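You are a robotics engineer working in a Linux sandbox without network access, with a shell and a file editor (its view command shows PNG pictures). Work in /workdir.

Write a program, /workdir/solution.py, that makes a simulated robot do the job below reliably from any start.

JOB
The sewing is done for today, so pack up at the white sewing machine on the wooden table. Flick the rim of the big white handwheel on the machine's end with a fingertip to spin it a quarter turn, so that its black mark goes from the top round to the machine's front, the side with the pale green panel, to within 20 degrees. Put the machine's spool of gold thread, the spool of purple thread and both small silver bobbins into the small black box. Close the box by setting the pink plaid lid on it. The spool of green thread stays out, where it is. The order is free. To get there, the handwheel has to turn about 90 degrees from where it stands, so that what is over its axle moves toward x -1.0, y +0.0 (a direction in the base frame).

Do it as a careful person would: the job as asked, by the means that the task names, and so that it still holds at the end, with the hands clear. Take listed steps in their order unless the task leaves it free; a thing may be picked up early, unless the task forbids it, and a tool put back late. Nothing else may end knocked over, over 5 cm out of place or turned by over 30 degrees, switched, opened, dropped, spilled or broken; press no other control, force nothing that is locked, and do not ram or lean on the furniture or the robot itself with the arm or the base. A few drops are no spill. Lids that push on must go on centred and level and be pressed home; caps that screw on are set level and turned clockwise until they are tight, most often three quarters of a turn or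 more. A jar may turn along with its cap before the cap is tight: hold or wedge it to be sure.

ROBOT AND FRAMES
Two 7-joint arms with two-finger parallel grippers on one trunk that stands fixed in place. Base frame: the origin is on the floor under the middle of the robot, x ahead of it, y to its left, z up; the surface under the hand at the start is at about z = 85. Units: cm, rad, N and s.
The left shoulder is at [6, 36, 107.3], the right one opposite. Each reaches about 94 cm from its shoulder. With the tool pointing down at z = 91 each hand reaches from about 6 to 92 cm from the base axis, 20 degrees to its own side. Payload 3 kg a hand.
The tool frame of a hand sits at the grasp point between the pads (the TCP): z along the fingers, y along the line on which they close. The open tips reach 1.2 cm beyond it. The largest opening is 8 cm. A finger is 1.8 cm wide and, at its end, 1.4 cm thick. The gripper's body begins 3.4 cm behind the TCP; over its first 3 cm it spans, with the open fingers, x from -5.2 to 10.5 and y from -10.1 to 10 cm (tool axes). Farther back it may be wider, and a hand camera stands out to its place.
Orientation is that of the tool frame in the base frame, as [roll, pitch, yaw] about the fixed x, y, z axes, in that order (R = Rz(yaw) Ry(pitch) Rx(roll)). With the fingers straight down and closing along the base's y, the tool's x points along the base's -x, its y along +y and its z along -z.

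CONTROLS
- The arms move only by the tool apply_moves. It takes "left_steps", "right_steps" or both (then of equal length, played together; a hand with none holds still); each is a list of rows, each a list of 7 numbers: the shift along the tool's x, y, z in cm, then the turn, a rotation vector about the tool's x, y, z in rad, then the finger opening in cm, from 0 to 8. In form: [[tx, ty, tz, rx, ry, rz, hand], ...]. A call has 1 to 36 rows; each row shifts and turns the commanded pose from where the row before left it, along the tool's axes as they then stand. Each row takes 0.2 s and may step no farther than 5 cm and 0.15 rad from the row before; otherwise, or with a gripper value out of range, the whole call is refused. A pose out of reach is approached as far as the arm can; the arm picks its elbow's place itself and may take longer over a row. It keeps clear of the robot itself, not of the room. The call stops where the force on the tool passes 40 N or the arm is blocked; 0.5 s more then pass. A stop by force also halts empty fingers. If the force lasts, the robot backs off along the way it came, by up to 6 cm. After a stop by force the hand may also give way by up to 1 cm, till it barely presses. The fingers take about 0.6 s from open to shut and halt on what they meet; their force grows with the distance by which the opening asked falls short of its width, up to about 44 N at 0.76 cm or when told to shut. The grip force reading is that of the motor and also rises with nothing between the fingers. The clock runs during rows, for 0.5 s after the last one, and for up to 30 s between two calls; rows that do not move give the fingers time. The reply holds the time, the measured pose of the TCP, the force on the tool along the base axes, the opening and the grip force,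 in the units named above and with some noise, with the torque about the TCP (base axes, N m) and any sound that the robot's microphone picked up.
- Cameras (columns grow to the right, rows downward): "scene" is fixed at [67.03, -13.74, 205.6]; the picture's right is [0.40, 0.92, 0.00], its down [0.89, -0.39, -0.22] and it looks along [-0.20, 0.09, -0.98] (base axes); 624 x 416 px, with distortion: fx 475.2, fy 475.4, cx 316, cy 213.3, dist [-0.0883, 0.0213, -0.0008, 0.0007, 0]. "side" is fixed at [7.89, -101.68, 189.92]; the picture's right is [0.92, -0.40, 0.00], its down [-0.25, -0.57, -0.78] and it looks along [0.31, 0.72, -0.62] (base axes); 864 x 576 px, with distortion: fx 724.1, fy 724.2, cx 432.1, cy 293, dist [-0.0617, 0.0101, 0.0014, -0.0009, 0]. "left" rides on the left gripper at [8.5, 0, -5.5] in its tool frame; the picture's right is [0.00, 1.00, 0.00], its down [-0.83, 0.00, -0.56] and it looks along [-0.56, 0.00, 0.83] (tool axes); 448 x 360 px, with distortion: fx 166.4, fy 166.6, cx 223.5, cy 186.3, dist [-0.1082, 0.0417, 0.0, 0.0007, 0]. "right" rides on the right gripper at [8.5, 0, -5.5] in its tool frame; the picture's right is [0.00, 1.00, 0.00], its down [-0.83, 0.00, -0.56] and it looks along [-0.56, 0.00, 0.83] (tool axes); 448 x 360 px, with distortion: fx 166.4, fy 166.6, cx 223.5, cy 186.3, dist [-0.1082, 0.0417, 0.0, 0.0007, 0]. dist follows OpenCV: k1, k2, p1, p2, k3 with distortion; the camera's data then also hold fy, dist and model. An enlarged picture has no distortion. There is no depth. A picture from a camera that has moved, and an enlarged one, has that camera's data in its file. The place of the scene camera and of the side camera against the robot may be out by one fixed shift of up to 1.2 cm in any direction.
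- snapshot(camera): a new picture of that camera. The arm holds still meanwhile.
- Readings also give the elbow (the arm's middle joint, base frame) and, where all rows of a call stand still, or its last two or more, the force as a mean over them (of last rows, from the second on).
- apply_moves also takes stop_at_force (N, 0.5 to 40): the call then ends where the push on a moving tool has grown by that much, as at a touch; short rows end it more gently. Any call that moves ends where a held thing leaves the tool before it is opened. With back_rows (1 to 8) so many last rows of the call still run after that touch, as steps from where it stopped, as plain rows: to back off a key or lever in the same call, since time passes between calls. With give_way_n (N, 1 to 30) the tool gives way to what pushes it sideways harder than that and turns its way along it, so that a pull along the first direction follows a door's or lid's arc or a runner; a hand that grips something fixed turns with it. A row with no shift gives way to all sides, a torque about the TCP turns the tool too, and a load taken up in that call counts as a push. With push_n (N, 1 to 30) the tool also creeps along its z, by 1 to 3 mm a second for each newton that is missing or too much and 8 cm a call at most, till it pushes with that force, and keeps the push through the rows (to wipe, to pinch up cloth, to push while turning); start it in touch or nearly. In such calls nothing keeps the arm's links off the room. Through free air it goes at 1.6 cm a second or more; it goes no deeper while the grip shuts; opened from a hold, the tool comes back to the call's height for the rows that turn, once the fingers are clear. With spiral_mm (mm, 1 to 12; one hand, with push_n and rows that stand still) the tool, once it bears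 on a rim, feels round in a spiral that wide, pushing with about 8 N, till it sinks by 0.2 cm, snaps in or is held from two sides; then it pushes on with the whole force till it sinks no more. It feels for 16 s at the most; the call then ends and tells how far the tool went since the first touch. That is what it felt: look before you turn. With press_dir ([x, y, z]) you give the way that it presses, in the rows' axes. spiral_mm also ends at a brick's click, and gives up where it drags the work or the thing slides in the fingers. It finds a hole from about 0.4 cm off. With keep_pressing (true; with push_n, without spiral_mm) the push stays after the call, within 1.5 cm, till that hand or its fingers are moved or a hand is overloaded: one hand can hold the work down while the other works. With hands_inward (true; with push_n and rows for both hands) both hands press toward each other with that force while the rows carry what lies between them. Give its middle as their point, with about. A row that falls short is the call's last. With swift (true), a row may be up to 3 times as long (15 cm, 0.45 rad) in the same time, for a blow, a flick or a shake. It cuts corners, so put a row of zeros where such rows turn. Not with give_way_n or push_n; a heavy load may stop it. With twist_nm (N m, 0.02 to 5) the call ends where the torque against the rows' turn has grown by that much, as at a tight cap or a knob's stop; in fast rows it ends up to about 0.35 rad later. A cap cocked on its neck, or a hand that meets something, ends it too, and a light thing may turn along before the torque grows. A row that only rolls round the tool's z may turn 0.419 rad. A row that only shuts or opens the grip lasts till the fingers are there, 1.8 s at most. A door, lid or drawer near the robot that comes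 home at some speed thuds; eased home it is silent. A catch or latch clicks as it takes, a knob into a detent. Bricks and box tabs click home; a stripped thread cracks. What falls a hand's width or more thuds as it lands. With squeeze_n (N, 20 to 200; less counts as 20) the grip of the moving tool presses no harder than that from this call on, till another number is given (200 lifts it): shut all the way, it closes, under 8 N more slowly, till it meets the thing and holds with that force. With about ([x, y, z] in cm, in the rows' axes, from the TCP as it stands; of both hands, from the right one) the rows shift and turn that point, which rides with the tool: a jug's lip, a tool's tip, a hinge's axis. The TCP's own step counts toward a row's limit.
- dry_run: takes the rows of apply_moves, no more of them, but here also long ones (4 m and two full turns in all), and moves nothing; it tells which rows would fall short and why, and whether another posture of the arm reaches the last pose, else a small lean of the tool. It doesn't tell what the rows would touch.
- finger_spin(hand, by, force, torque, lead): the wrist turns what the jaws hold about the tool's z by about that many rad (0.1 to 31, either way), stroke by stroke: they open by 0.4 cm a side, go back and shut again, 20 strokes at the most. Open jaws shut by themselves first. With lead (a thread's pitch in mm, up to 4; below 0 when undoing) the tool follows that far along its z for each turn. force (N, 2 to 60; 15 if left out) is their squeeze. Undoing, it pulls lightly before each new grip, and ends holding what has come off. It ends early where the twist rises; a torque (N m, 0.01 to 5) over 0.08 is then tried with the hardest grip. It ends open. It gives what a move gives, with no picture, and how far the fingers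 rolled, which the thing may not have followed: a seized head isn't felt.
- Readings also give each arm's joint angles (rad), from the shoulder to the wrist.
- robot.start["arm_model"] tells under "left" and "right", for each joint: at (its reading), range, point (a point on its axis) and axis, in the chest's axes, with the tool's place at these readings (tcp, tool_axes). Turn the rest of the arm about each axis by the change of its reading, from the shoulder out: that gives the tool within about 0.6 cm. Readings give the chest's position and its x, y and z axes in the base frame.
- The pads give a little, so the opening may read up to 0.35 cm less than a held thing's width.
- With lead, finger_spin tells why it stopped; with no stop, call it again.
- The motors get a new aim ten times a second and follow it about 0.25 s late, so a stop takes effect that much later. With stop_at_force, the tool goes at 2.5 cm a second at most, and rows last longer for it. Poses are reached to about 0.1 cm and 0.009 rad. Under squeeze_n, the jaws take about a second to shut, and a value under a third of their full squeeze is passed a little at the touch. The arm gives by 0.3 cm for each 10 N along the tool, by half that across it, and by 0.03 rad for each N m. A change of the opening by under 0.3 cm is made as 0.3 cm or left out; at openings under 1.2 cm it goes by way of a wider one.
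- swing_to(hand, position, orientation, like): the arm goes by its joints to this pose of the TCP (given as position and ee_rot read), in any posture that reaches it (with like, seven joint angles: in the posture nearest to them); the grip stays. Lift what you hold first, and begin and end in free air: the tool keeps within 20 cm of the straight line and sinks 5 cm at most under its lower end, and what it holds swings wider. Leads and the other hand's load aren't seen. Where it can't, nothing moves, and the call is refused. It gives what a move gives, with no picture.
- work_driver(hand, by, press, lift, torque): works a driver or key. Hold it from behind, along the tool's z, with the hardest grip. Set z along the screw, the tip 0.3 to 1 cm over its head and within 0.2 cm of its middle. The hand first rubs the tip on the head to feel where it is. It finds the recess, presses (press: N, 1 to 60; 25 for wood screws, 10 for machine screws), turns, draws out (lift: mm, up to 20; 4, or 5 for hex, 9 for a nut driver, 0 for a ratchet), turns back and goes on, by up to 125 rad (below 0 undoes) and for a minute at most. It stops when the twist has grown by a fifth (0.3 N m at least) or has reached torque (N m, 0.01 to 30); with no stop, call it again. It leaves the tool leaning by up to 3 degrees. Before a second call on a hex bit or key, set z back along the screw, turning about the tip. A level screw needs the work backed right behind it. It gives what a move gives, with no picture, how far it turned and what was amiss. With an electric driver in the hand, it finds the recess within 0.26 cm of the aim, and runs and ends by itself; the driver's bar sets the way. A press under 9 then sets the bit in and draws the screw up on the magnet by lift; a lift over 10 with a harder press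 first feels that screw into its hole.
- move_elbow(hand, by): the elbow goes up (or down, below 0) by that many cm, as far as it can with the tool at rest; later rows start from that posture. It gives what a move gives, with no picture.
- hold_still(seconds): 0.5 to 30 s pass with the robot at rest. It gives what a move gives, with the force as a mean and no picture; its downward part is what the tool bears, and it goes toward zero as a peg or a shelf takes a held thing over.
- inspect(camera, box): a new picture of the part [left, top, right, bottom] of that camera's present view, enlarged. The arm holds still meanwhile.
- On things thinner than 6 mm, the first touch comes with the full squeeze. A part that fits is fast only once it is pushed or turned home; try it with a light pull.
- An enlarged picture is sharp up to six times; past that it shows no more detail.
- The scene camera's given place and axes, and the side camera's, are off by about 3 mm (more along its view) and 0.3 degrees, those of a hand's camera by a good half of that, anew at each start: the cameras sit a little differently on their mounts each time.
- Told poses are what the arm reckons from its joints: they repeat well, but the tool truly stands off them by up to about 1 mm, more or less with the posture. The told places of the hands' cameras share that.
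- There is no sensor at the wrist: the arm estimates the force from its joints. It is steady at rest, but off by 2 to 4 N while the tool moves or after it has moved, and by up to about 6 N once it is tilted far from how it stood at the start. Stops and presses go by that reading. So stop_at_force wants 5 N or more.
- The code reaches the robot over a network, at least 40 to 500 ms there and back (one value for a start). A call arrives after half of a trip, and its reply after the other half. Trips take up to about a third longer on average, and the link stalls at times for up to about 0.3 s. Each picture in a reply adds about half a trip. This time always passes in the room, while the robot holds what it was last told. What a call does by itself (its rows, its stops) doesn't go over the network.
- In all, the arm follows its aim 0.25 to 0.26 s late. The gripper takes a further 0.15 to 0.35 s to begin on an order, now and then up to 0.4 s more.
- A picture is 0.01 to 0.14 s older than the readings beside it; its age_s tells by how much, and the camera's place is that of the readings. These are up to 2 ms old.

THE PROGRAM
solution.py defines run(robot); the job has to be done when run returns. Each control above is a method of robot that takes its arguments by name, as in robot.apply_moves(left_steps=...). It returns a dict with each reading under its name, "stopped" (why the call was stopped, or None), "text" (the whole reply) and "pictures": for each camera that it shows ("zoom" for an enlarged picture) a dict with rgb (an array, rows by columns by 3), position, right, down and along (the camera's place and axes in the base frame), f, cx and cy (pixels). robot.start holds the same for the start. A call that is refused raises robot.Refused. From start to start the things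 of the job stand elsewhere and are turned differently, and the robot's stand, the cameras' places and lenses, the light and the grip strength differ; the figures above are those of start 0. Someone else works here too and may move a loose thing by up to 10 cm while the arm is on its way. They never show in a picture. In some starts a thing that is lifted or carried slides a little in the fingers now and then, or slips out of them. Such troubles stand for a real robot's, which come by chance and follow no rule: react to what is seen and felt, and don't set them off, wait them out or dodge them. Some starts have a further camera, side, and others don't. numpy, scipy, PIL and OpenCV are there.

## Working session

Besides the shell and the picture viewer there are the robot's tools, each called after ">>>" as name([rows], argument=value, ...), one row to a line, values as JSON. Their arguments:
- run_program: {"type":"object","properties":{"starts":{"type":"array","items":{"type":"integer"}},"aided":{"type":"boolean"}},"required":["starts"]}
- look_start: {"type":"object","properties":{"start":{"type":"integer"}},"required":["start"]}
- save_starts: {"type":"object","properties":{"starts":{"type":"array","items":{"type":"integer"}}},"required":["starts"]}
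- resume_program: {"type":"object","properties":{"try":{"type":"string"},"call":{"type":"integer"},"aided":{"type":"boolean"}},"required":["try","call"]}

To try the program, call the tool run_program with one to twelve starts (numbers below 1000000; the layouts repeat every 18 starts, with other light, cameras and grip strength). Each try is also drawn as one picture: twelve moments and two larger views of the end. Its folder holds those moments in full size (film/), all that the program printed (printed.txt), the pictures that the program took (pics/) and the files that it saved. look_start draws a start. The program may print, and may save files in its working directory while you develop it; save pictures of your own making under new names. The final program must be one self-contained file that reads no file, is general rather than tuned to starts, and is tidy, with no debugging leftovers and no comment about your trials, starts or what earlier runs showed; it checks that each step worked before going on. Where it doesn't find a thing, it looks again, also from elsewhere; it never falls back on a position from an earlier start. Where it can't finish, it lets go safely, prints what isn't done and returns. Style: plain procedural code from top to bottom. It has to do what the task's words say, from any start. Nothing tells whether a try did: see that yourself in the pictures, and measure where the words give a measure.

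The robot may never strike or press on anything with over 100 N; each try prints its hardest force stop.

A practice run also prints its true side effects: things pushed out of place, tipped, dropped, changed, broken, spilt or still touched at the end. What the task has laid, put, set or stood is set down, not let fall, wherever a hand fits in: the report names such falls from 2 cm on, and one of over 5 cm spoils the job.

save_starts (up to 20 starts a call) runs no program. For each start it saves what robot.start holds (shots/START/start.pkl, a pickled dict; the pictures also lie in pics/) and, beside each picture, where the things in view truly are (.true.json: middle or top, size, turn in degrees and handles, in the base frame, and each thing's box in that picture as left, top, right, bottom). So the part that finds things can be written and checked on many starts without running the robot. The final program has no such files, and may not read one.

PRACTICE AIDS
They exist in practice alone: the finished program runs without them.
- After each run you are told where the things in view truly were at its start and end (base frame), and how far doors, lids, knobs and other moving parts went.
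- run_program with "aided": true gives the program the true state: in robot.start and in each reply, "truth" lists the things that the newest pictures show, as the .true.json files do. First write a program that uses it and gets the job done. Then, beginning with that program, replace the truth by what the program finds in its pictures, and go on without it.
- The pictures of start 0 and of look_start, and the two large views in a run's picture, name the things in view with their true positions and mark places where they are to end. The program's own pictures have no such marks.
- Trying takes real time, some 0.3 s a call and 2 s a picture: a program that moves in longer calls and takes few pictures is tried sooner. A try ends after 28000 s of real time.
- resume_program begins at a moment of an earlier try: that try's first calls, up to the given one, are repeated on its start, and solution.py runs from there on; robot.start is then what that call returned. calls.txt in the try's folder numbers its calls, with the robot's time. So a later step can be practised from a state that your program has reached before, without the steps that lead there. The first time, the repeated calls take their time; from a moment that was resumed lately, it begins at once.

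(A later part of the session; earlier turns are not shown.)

View /workdir/v/sheet034_200.png

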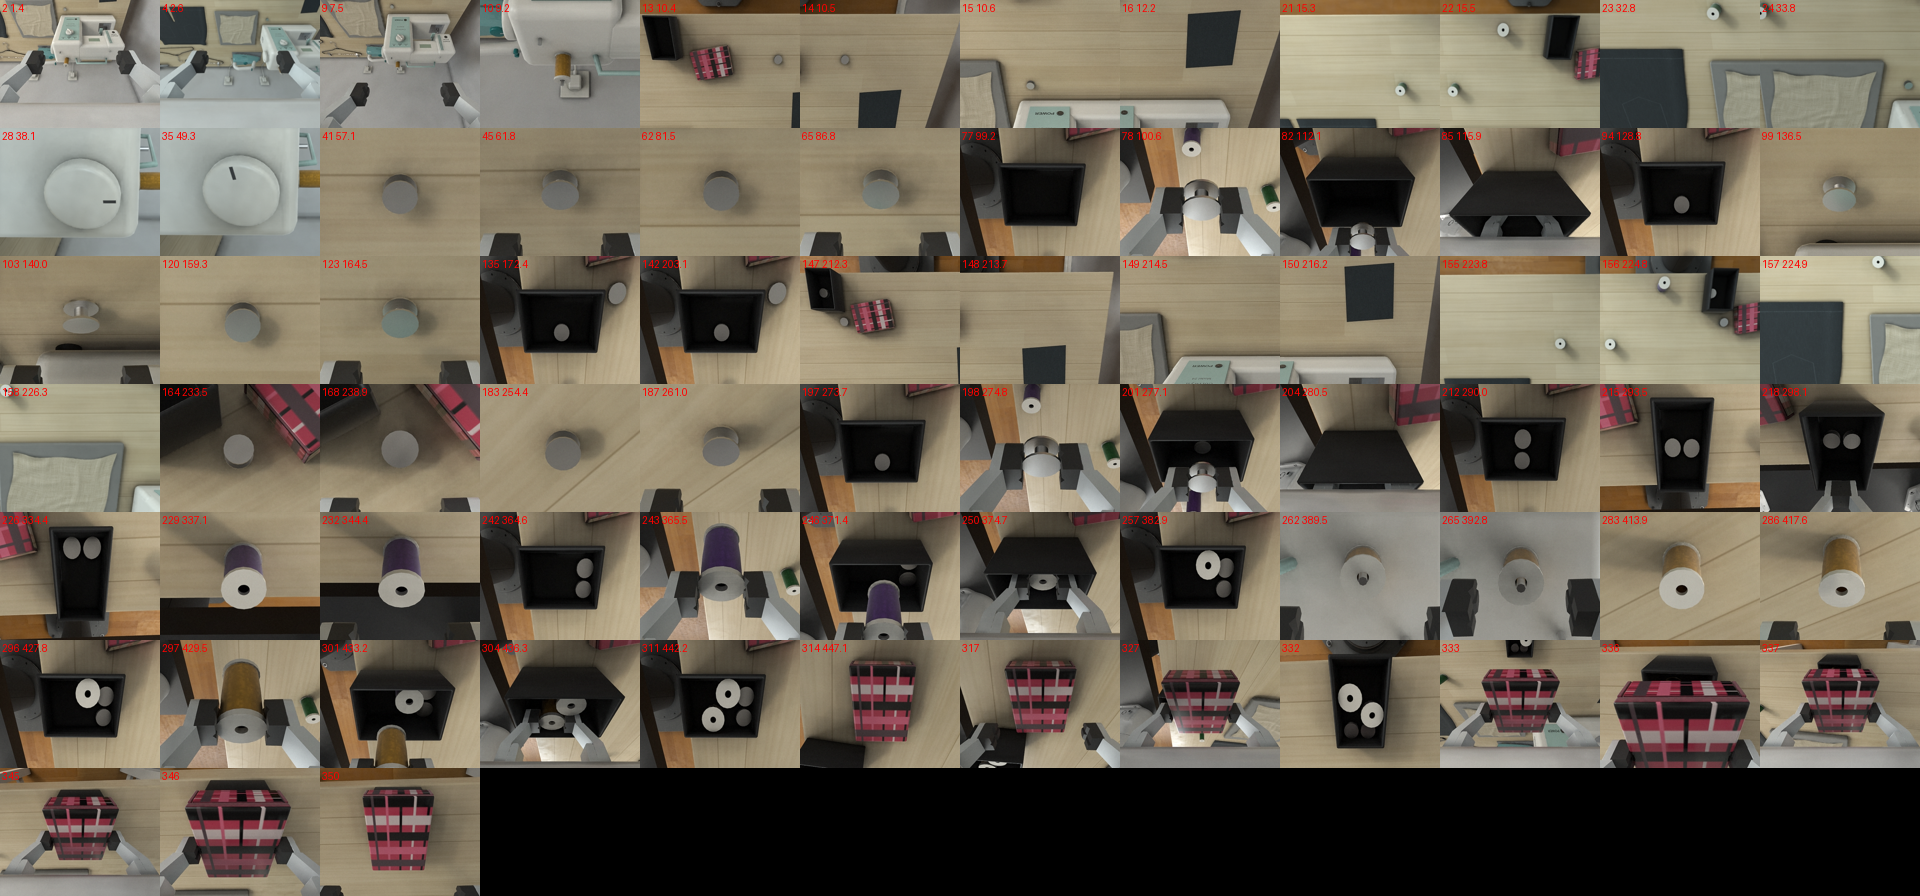

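View /workdir/v/sheet034_202.png

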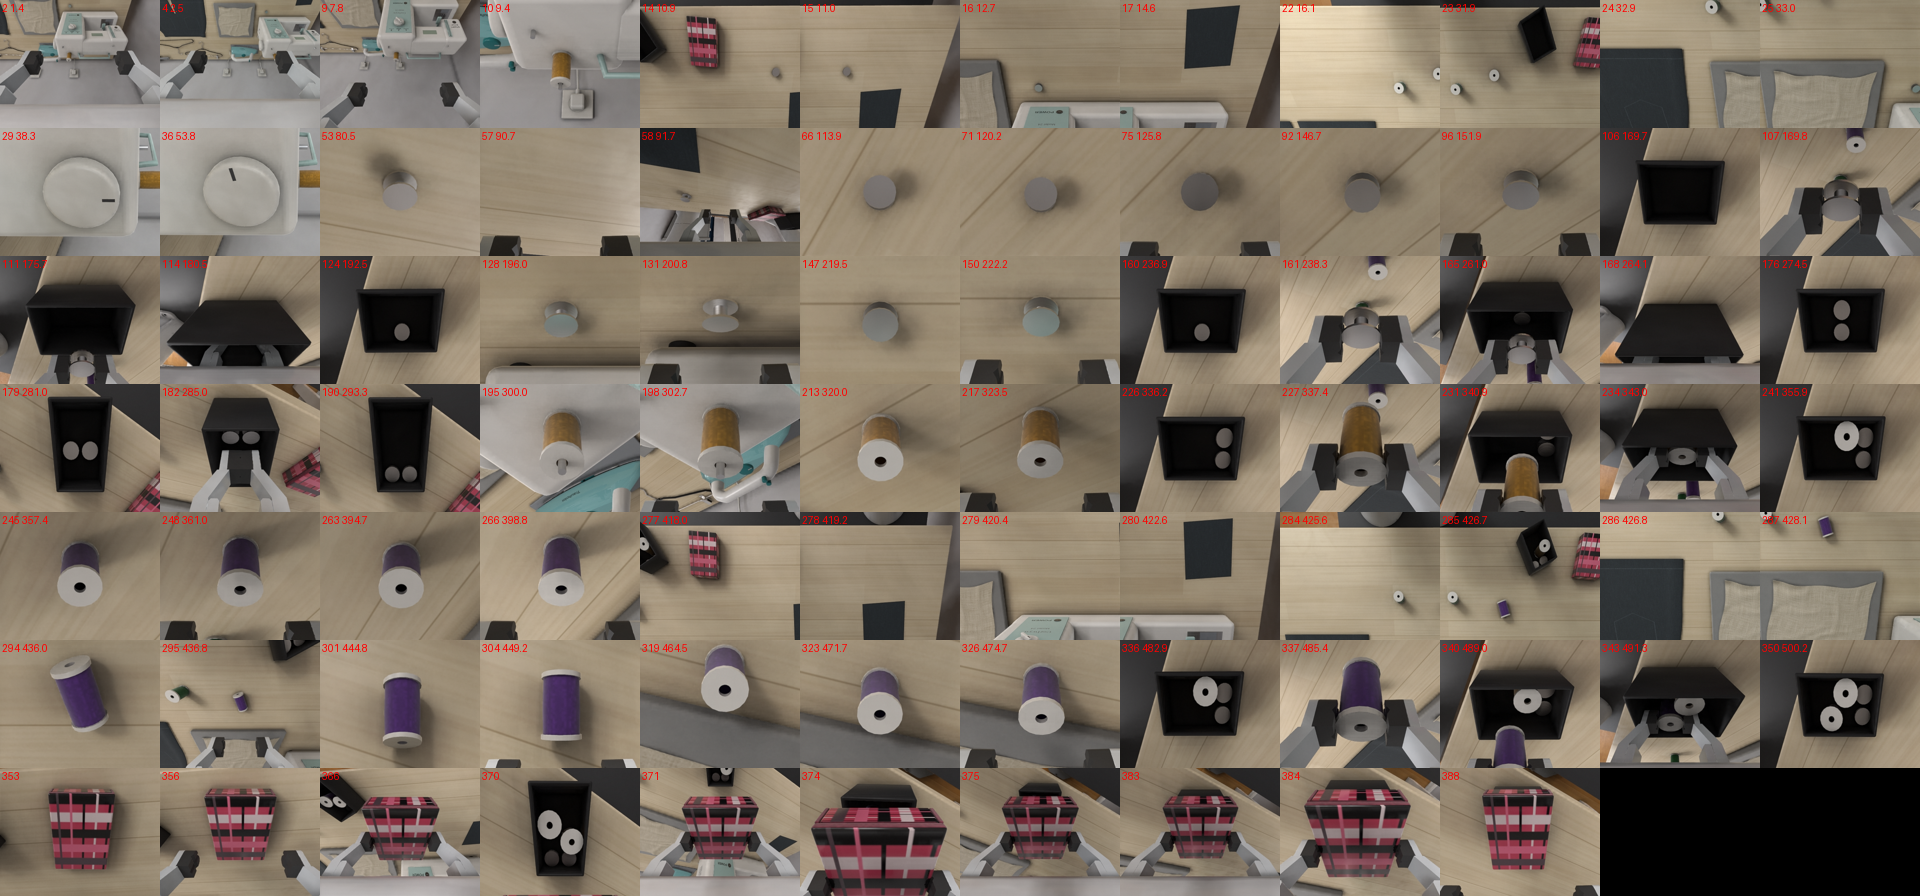

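View /workdir/v/sheet034_201.png

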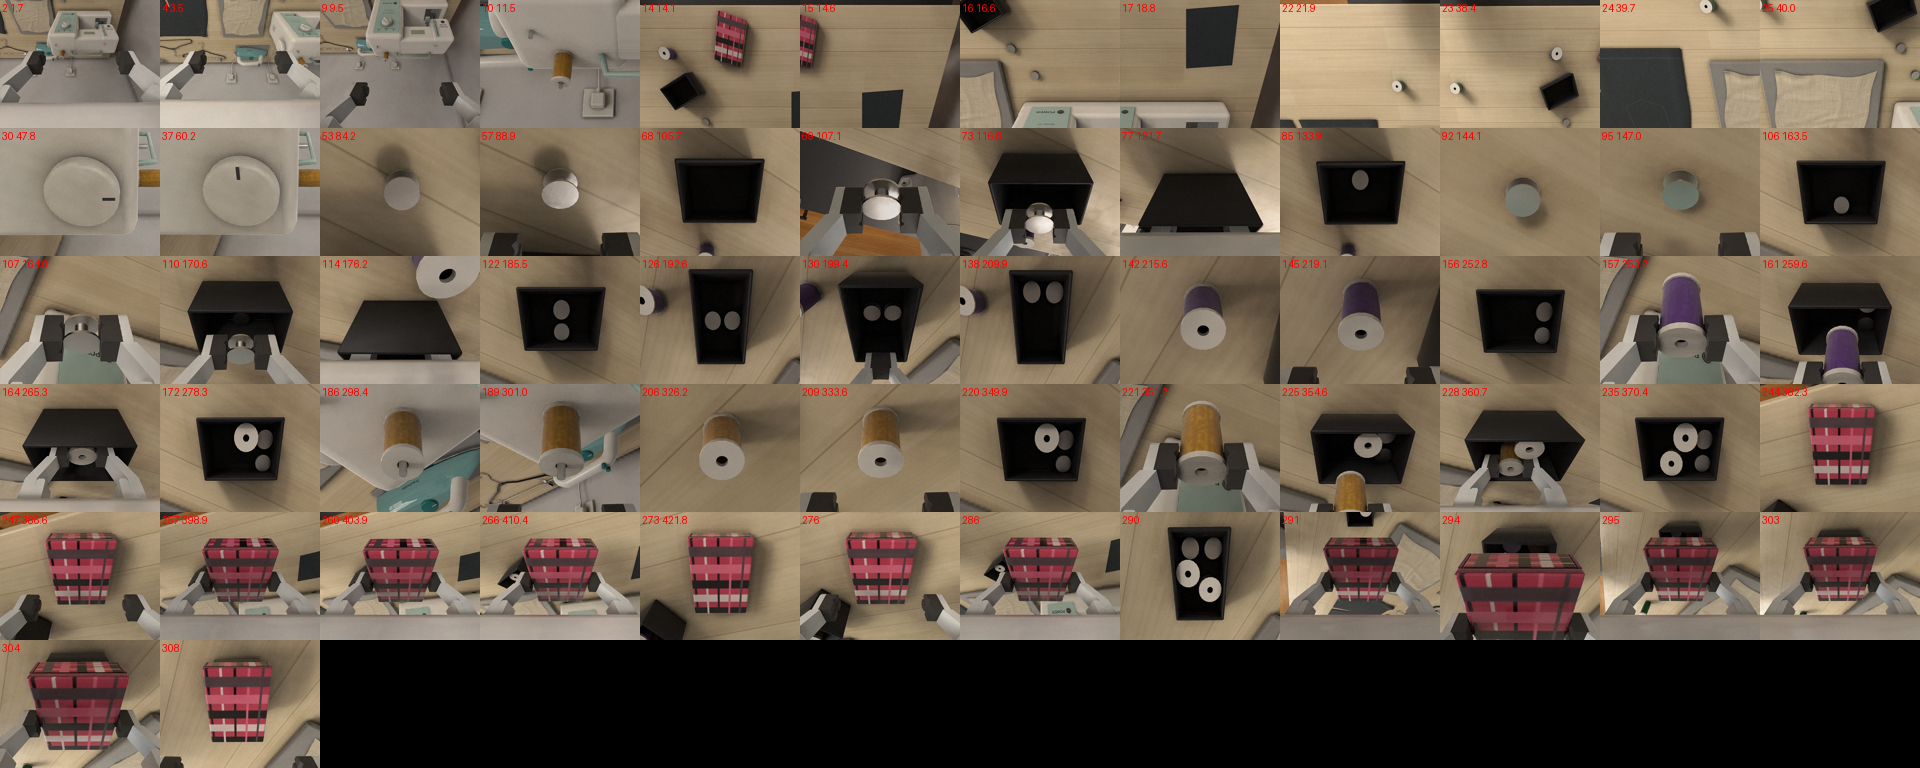

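View /workdir/v/sheet034_203.png

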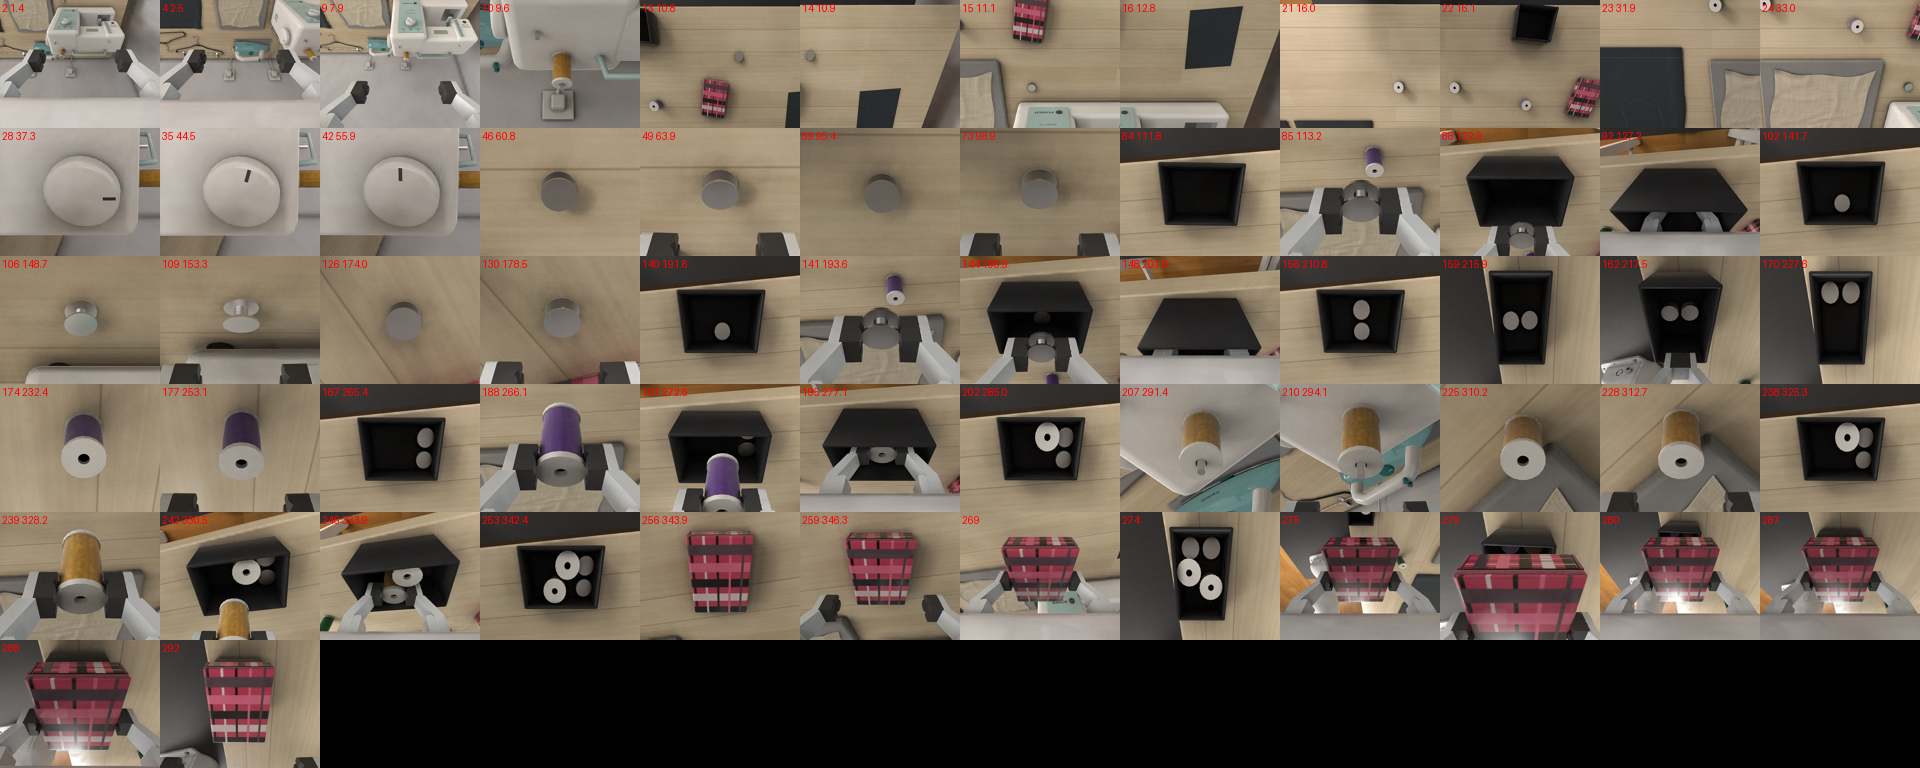

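View /workdir/v/sheet034_204.png

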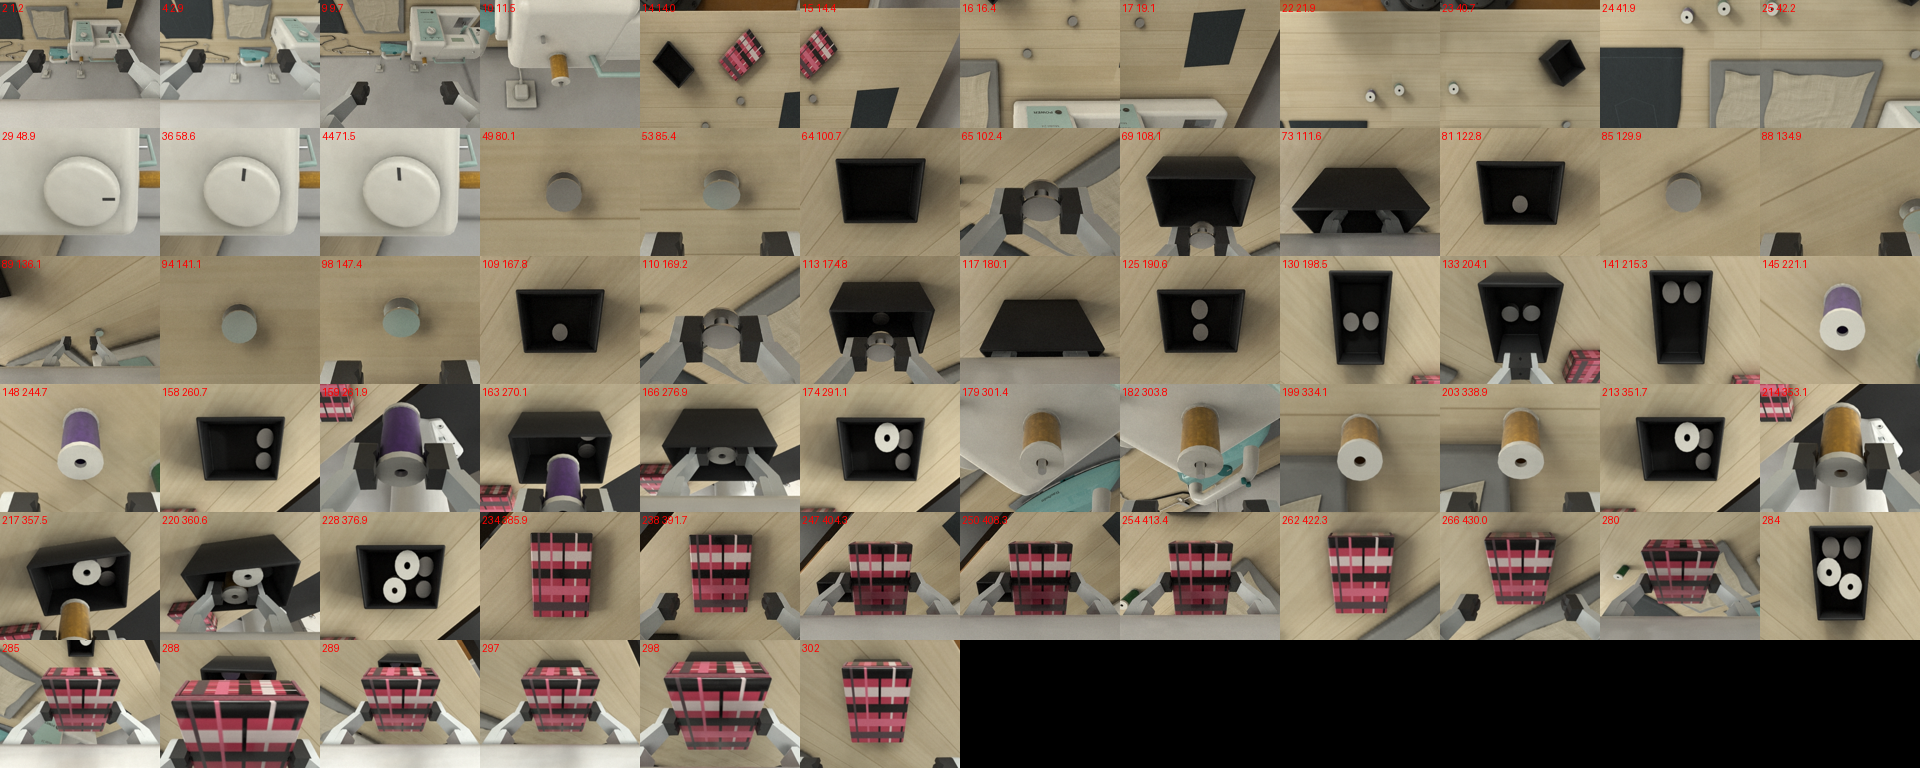

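View /workdir/v/sheet034_205.png

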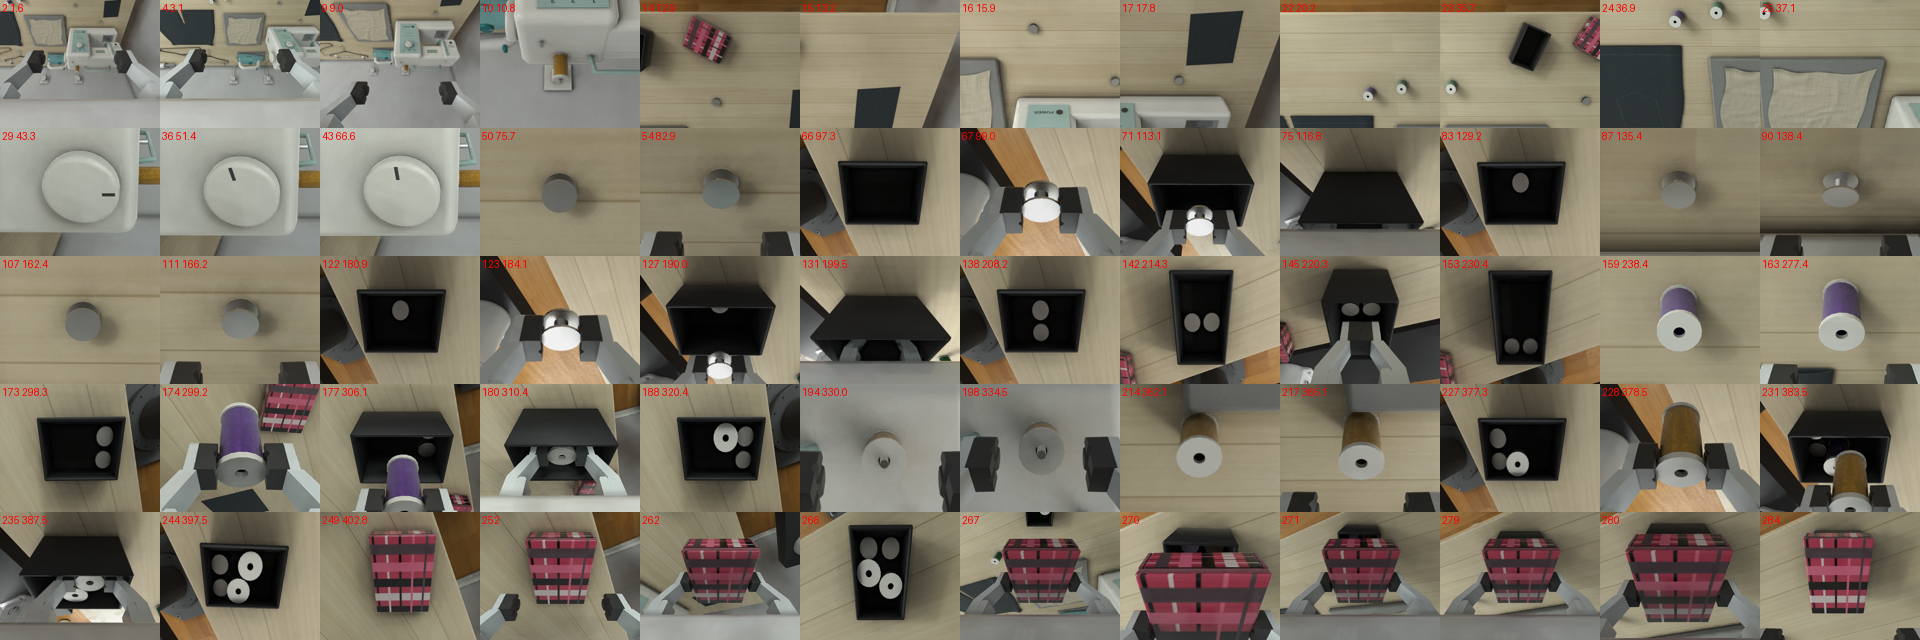

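View /workdir/v/sheet034_206.png

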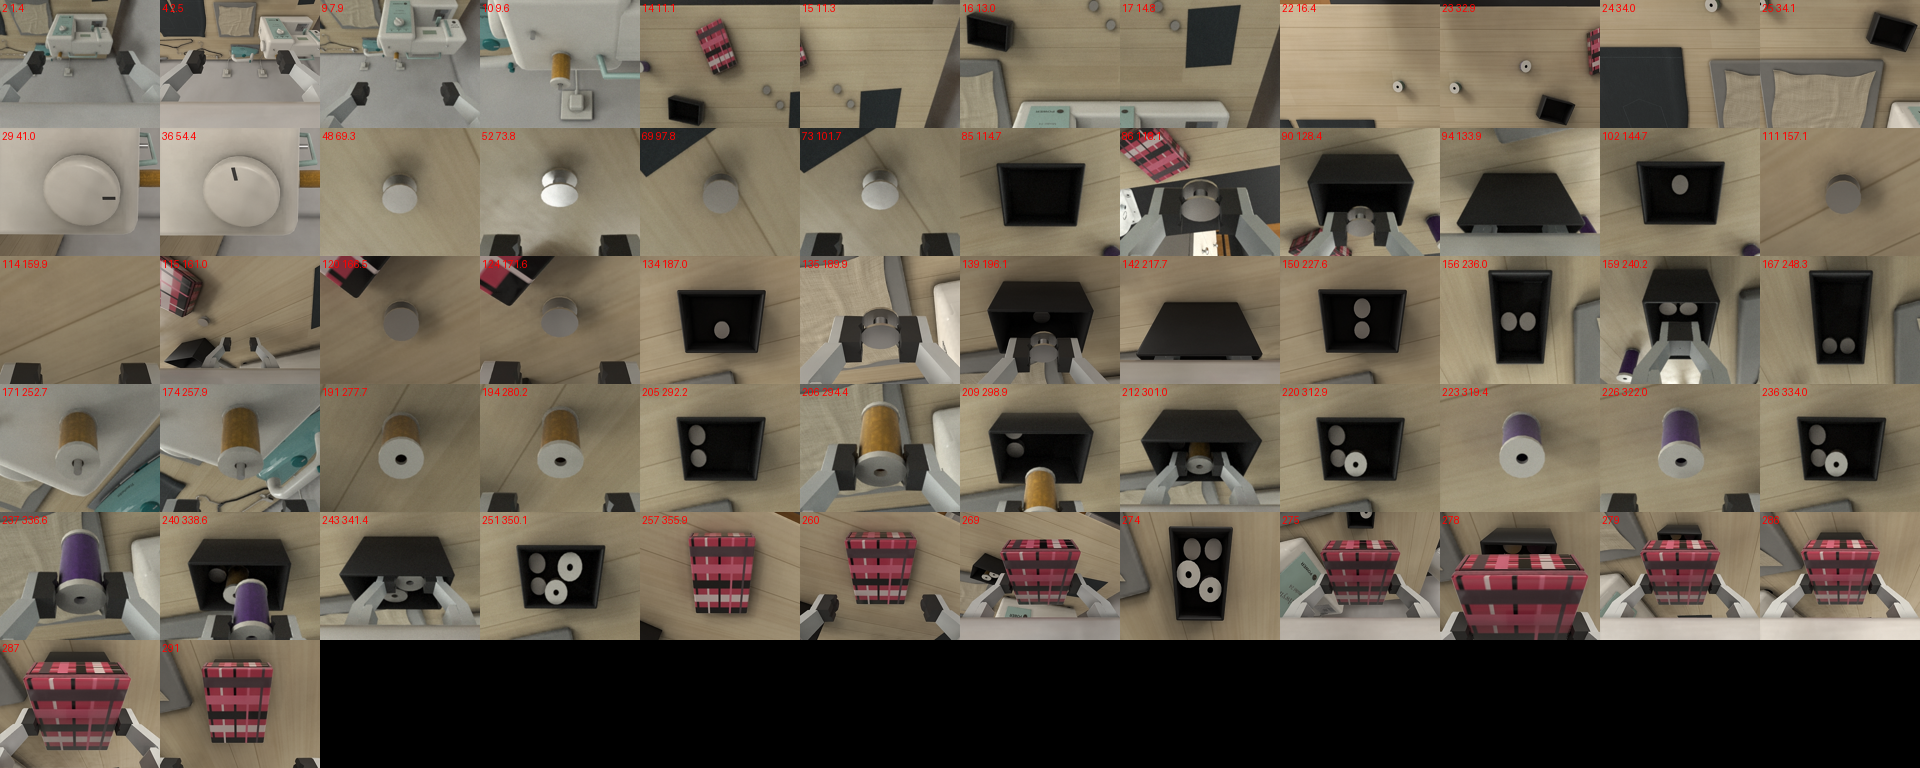

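View /workdir/v/sheet034_207.png

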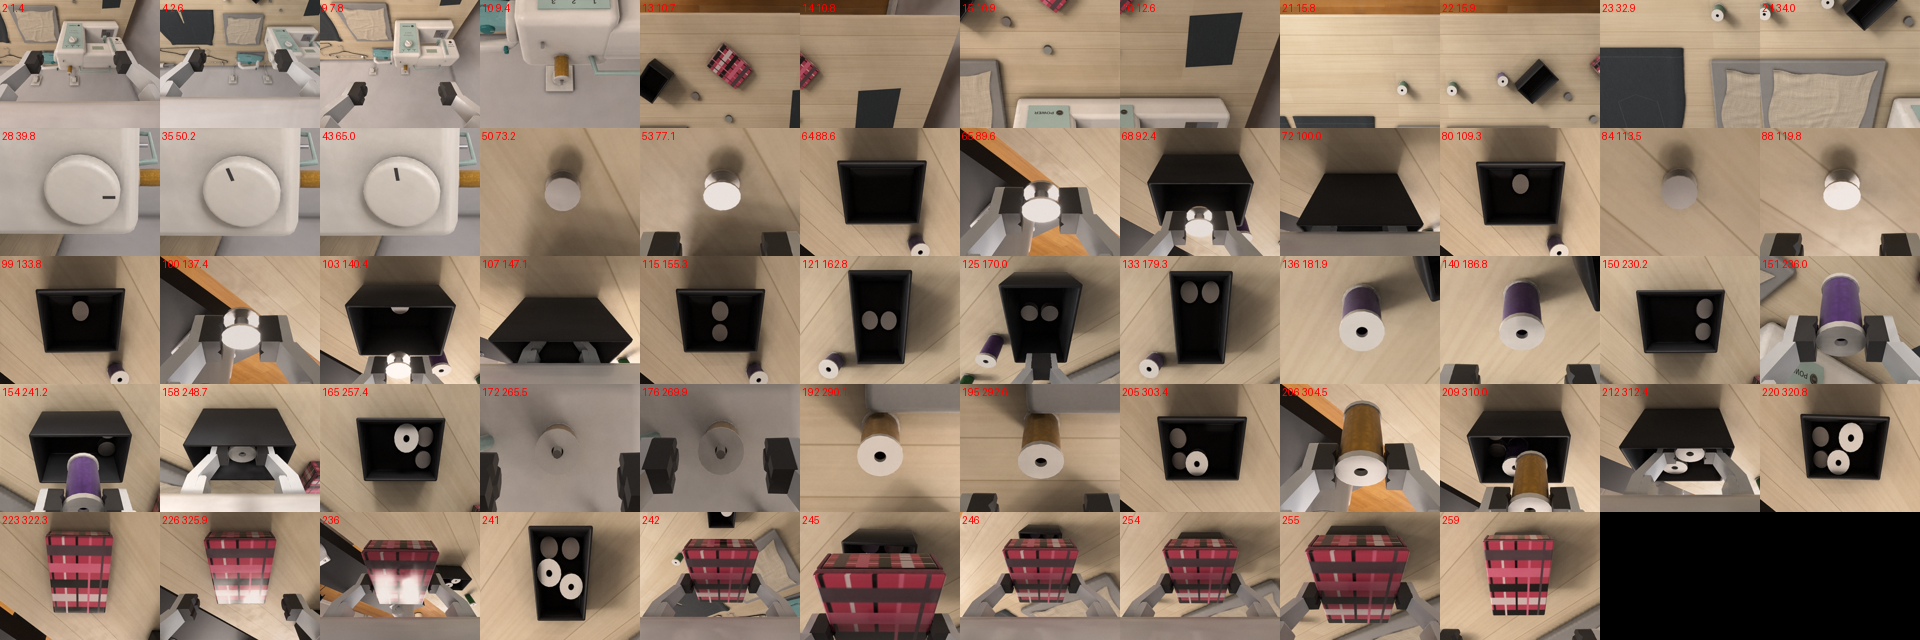

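View /workdir/v/sheet034_208.png

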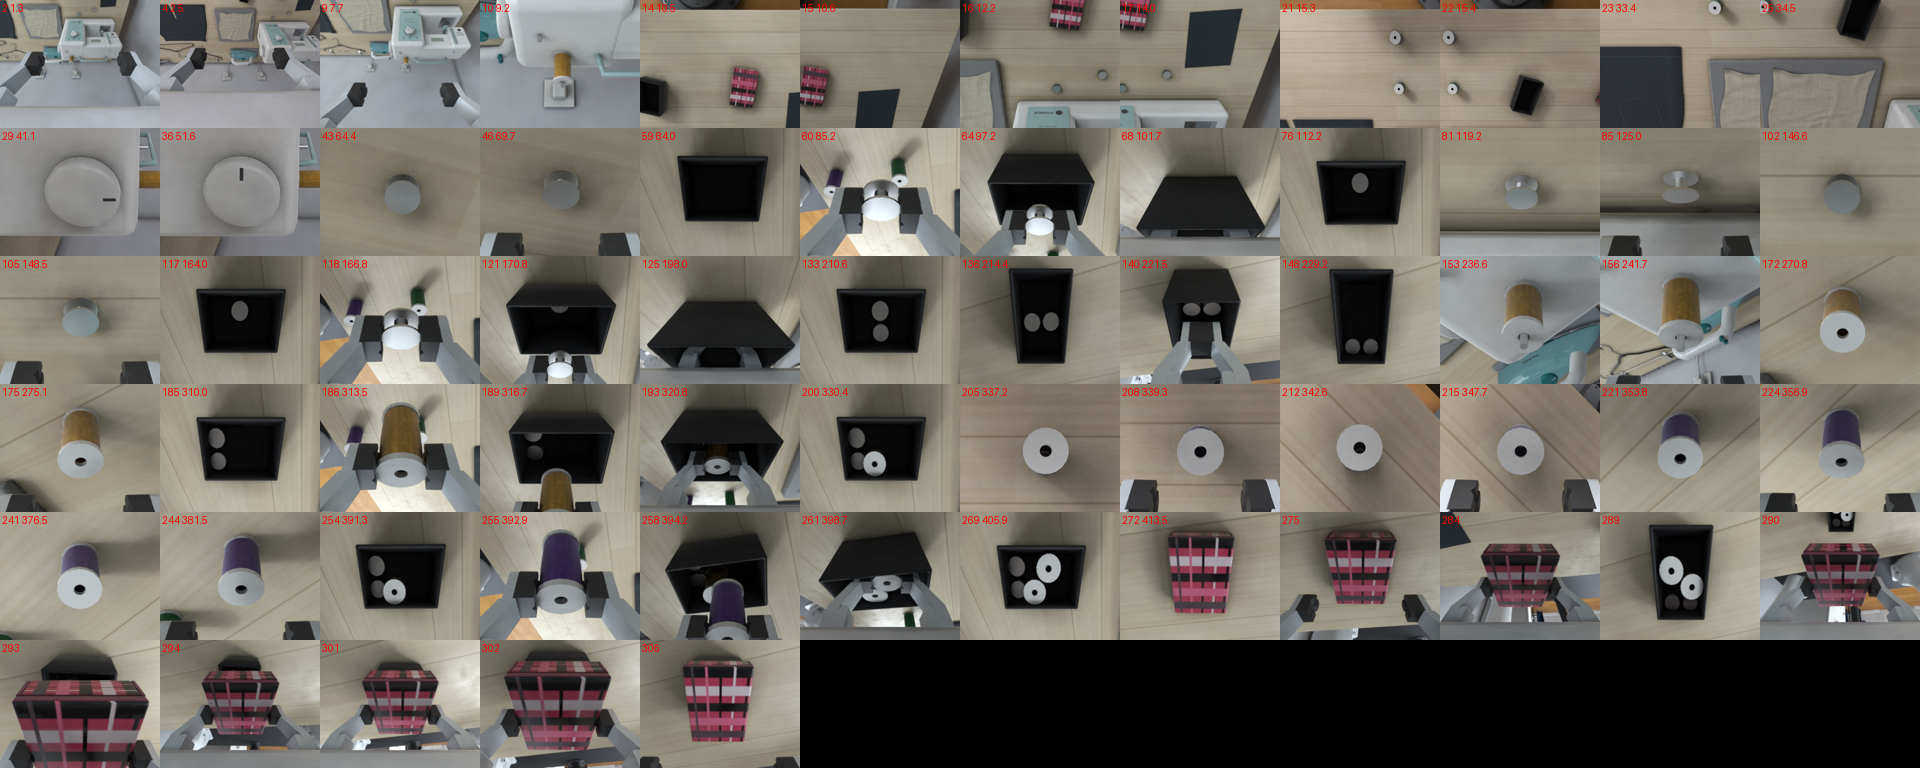

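```bash
cd /workdir; cat dev/fake.py | head -260; cat build.sh
```

```text
# kinematic stand-in: python dev/fake.py first last
exec(open('/workdir/dev/g.py').read())
import json,io,contextlib
for f in sorted(glob.glob('/workdir/src/[15]_*.py')): exec(compile(open(f).read(),f,'exec'),G)
NOTE=[]
def layout(n):
    T={}
    for f in glob.glob(f'/workdir/shots/{n}/pics/*.true.json'):
        d=json.load(open(f))
        for t in (d if isinstance(d,list) else d['things']): T[(t['name'],*t['centre'])]=t
    st=pickle.load(open(f'/workdir/shots/{n}/start.pkl','rb'))
    W=[np.array(t['centre']) for t in T.values() if t['name']=='handwheel'][0]
    things=[]
    for t in T.values():
        if t['name'] in NAMES:
            k=NAMES[t['name']]; th=make_thing(shape_of(k),np.array([*t['centre'][:2],t['foot_top_z'][0]]),turn(UP*np.radians(t['yaw'])),0.6)
            th['thread']=k if k in('gold','purple') else None
            if k=='purple' and np.linalg.norm(th['at'][:2]-W[:2]-[-34,-32])<0.3: continue
            things.append(th)
    things.append(dict(make_thing('spool',np.r_[W[:2]+[-34,-32],85],np.eye(3),.6),thread='green'))
    return st,W,things
def gap(th,others):
    pts=middle_of(th)+(grid(*[[-.5,0,.5]]*2,[0])*SIZE[th['kind']]*(0.8 if SIZE[th['kind']][0]<4 else 1)*([1,1,1]))@frame_of(th).T
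    if is_tipped(th): pts=middle_of(th)+(grid(*[[-.5,0,.5]]*3)*SIZE[th['kind']])@frame_of(th).T
    keep=job['things']; job['things']=[o for o in others if o is not th]
    g=min(distance_to_things(pts).min(),distance_to_machine(pts,MACHINE_PARTS+[BOARD]).min(),pts[:,0].min()-job['wheel'][0]-TABLE_EDGE+1); job['things']=keep
    return g
class Fake:
    class Refused(Exception): pass
    def __init__(s,st): s.start=st; s.r={k:v for k,v in st.items() if k!='pictures'}; s.n=0
    def pose(s,h): return np.array(s.r[h+'_position']),Rotation.from_euler('xyz',s.r[h+'_ee_rot']).as_matrix()
    def put(s,h,p,A,q):
        s.r=dict(s.r); s.r[h+'_position']=p; s.r[h+'_ee_rot']=Rotation.from_matrix(A).as_euler('xyz'); s.r[h+'_joint angles']=q; s.r[h+'_elbow']=np.array([0,0,0.])
    def apply_moves(s,**k):
        h=[a for a in k if a.endswith('_steps')][0][:-6]; s.n+=1; s.r=dict(s.r,stopped=None,time=s.n)
        assert len(k[h+'_steps'])<=36
        for row in k[h+'_steps']:
            assert np.linalg.norm(row[:3])<=5 and np.linalg.norm(row[3:6])<=0.15 and 0<=row[6]<=8,row
            p,A=s.pose(h); p=p+A@row[:3]; A=A@turn(row[3:6]); q=np.array(s.r[h+'_joint angles'])
            if any(row[:6]):
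                q0=q+0.15*(np.array(s.start[h+'_joint angles'])-q)*[0,0,1,0,0,0,0]; q1=solve_arm(h,pose_of(p,A,0),q0)
                if q1 is None: q1=solve_arm(h,pose_of(p,A,0),q)
                if q1 is None: NOTE.append('ik'); q1=q
                s.put(h,p,A,q1)
            held=S['held']
            if held and held[0]==h:
                th=held[1]; th.update(make_thing(th['kind'],p+A@held[2],A@held[3],.6),thread=th['thread'])
                if row[6]>SIZE[th['kind']][1]+0.25: release(0)
                elif any(row[:3]) and p[2]>92 and S['slips'] and S['rng'].random()<0.02:
                    S['slips']-=1; release(1); s.r['stopped']='the held thing left the tool'; s.r[h+'_grip_width']=row[6]; return s.r
            elif not any(row[:6]) and row[6]<s.r[h+'_grip_width']:
                for th in S['world']:
                    if np.linalg.norm(middle_of(th)-p)<2.3 and th['kind']!='box' and row[6]<SIZE[th['kind']][1]: S['held']=(h,th,(th['at']-p)@A,A.T@frame_of(th))
            elif row[6]==0 and any(row[:2]) and p[2]<89.5:
                for th in S['world']:
                    if th['kind']!='box' and gap_to(th,p)<1.0: th['at']=th['at']+np.r_[(A@row[:3])[:2],0]
            held=S['held']; s.r[h+'_grip_width']=SIZE[held[1]['kind']][1]-0.1 if held and held[0]==h else row[6]
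        return s.r
    def hold_still(s,**k): return s.r
    def move_elbow(s,**k): return s.r
    def swing_to(s,hand,position,orientation,like):
        A=Rotation.from_euler('xyz',orientation).as_matrix(); q=solve_arm(hand,pose_of(position,A,0),like); NOTE.append('swing')
        if q is None: raise s.Refused
        s.put(hand,np.array(position),A,q); return s.r
def gap_to(th,p): return distance_to_block((np.r_[p[:2],middle_of(th)[2]]-middle_of(th))[None]@frame_of(th),SIZE[th['kind']])[0]
def wbox(): return [t for t in S['world'] if t['kind']=='box'][0]
def release(slip):
    h,th,*_=S['held']; S['held']=None; m=middle_of(th); rng=S['rng']; k=th['kind']; b=wbox()
    if not slip and gap_to(b,m)<0:
        S['world']=[t for t in S['world'] if t is not th]; S['in'].append(dict(kind=k,at=np.r_[((m-b['at'])@frame_of(b))[:2],0])); return
    tipped=k!='lid' and (rng.random()<0.5 if slip else abs(frame_of(th)[2,2])<0.8)
    for i in range(500):
        F=lean_axes(np.pi/2*heading(rng.uniform(0,6.3))) if tipped else turn(UP*th['yaw'])
        c=np.r_[m[:2]+rng.normal(size=2)*(3*slip+0.03*i),85+half_height(k,F)]
        th.update(make_thing(k,c-F[:,2]*SIZE[k][2]/2,F,.6),thread=th['thread'])
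        if gap(th,S['world'])>0.1: break
    if slip: NOTE.append(f"slip {k} {'tipped' if tipped else ''} gap {gap(th,S['world']):.1f}")
def calibrate(h): return True
def lens_of(h): return None
def find_gold_on_pin(): return next((dict(t) for t in S['world'] if on_machine(t) and t['thread']=='gold'),None)
def see_wheel(): S['w']+=1; return 0.0 if S['w']==1 else 1.57
def free(): return [t for t in S['world'] if not(S['held'] and S['held'][1] is t)]
def search(hands=HANDS):
    pose=np.array(SURVEY_POSES[job["searches"]%3],float); job["searches"]+=1
    for hand in hands: travel(hand, pose*[1,1 if hand=="left" else -1,1,1,1,1])
    job['things']=[dict(t) for t in free()]
def look_again(hand,thing):
    if thing['kind']==S['victim'] and S['rng'].random()<0.5 and not on_machine(thing):
        th=min([t for t in free() if t['kind']==thing['kind']],key=lambda t:np.linalg.norm(t['at']-thing['at'])); at=th['at']; S['victim']=None
        for _ in range(200):
            th['at']=at+np.r_[heading(S['rng'].uniform(0,6.3))*S['rng'].uniform(5,10),0]
            if gap(th,S['world'])>1.5: break
        else: th['at']=at
        NOTE.append(f"moved {th['kind']} gap {gap(th,S['world']):.1f}")
    c=[t for t in free() if t['kind']==thing['kind'] and np.linalg.norm(t['at']-thing['at'])<12 and thing['thread'] in(None,t['thread'])]
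    if not c: forget(thing); return False
    t=min(c,key=lambda t:np.linalg.norm(t['at']-thing['at'])); thing.update(t,at=t['at']+np.r_[S['rng'].normal(size=2)*.05,0])
    if thing['kind']=='box': job['contents']=[dict(i) for i in S['in']]
    return True
def push_bobbins_to_end():
    for i,it in enumerate(S['in'][:2]):
        if it['kind']=='bobbin': it['at']=np.array([3.05,1.2-2.4*i,0])
    real_push()
def in_hand(hand,kind):
    h=S['held']; return dict(at=h[2]*[1,1,1],axes=h[3]) if h and h[0]==hand else None
def box_in_place(*a): return True
def lid_is_on(*a): return any(i['kind']=='lid' for i in S['in'])
def trace(*a): pass
def inject(*a): pass
_s=open('/workdir/src/5_job.py').read(); _g=dict(G); exec(_s[_s.index('def push_bobbins_to_end'):_s.index('def pack(')].replace('def push_bobbins_to_end','def real_push'),G)
if __name__=='__main__':
  for seed in range(int(sys.argv[1]),int(sys.argv[2])):
    st,W,world=layout(seed%18); rng=np.random.default_rng(seed); NOTE.clear(); job.clear()
    S=dict(world=world,held=None,rng=rng,w=0,slips=2,victim=['bobbin','spool','box','lid'][seed//18%4]); S['in']=[]
    out=io.StringIO(); t=time.time(); R=Fake(st)
    with contextlib.redirect_stdout(out):
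        try: run(R)
        except Exception:
            import traceback; print(traceback.format_exc())
    L=out.getvalue().splitlines(); ok=L[-1]=='All done.'
    bad=collections.Counter(' '.join(l.split()[:2]) for l in L[:-1] if 'untwist' not in l and 'MOVE F' not in l)
    print(seed,'OK ' if ok else 'FAIL',R.n,'%.0fs'%(time.time()-t),dict(collections.Counter(NOTE)),dict(bad),flush=True)
    if not ok or len(sys.argv)>3:
        print('\n'.join('     '+l[:170] for l in (L if len(sys.argv)>3 else list(dict.fromkeys(L))[-7:])))
        print('     W',W,[(t['thread'] or t['kind'],middle_of(t).round(1).tolist(),round(float(t['yaw']),2),t['lean'].round(1).tolist()) for t in S['world']],flush=True)
#!/bin/bash
cd /workdir
if [ "$1" = final ]; then cat src/[1-8]_*.py | grep -v '#DEV' > solution.py; else cat src/[1-9]_*.py > solution.py; fi
python -c "import ast;ast.parse(open('solution.py').read())" && python -m pyflakes solution.py 2>/dev/null; wc -l solution.py
```

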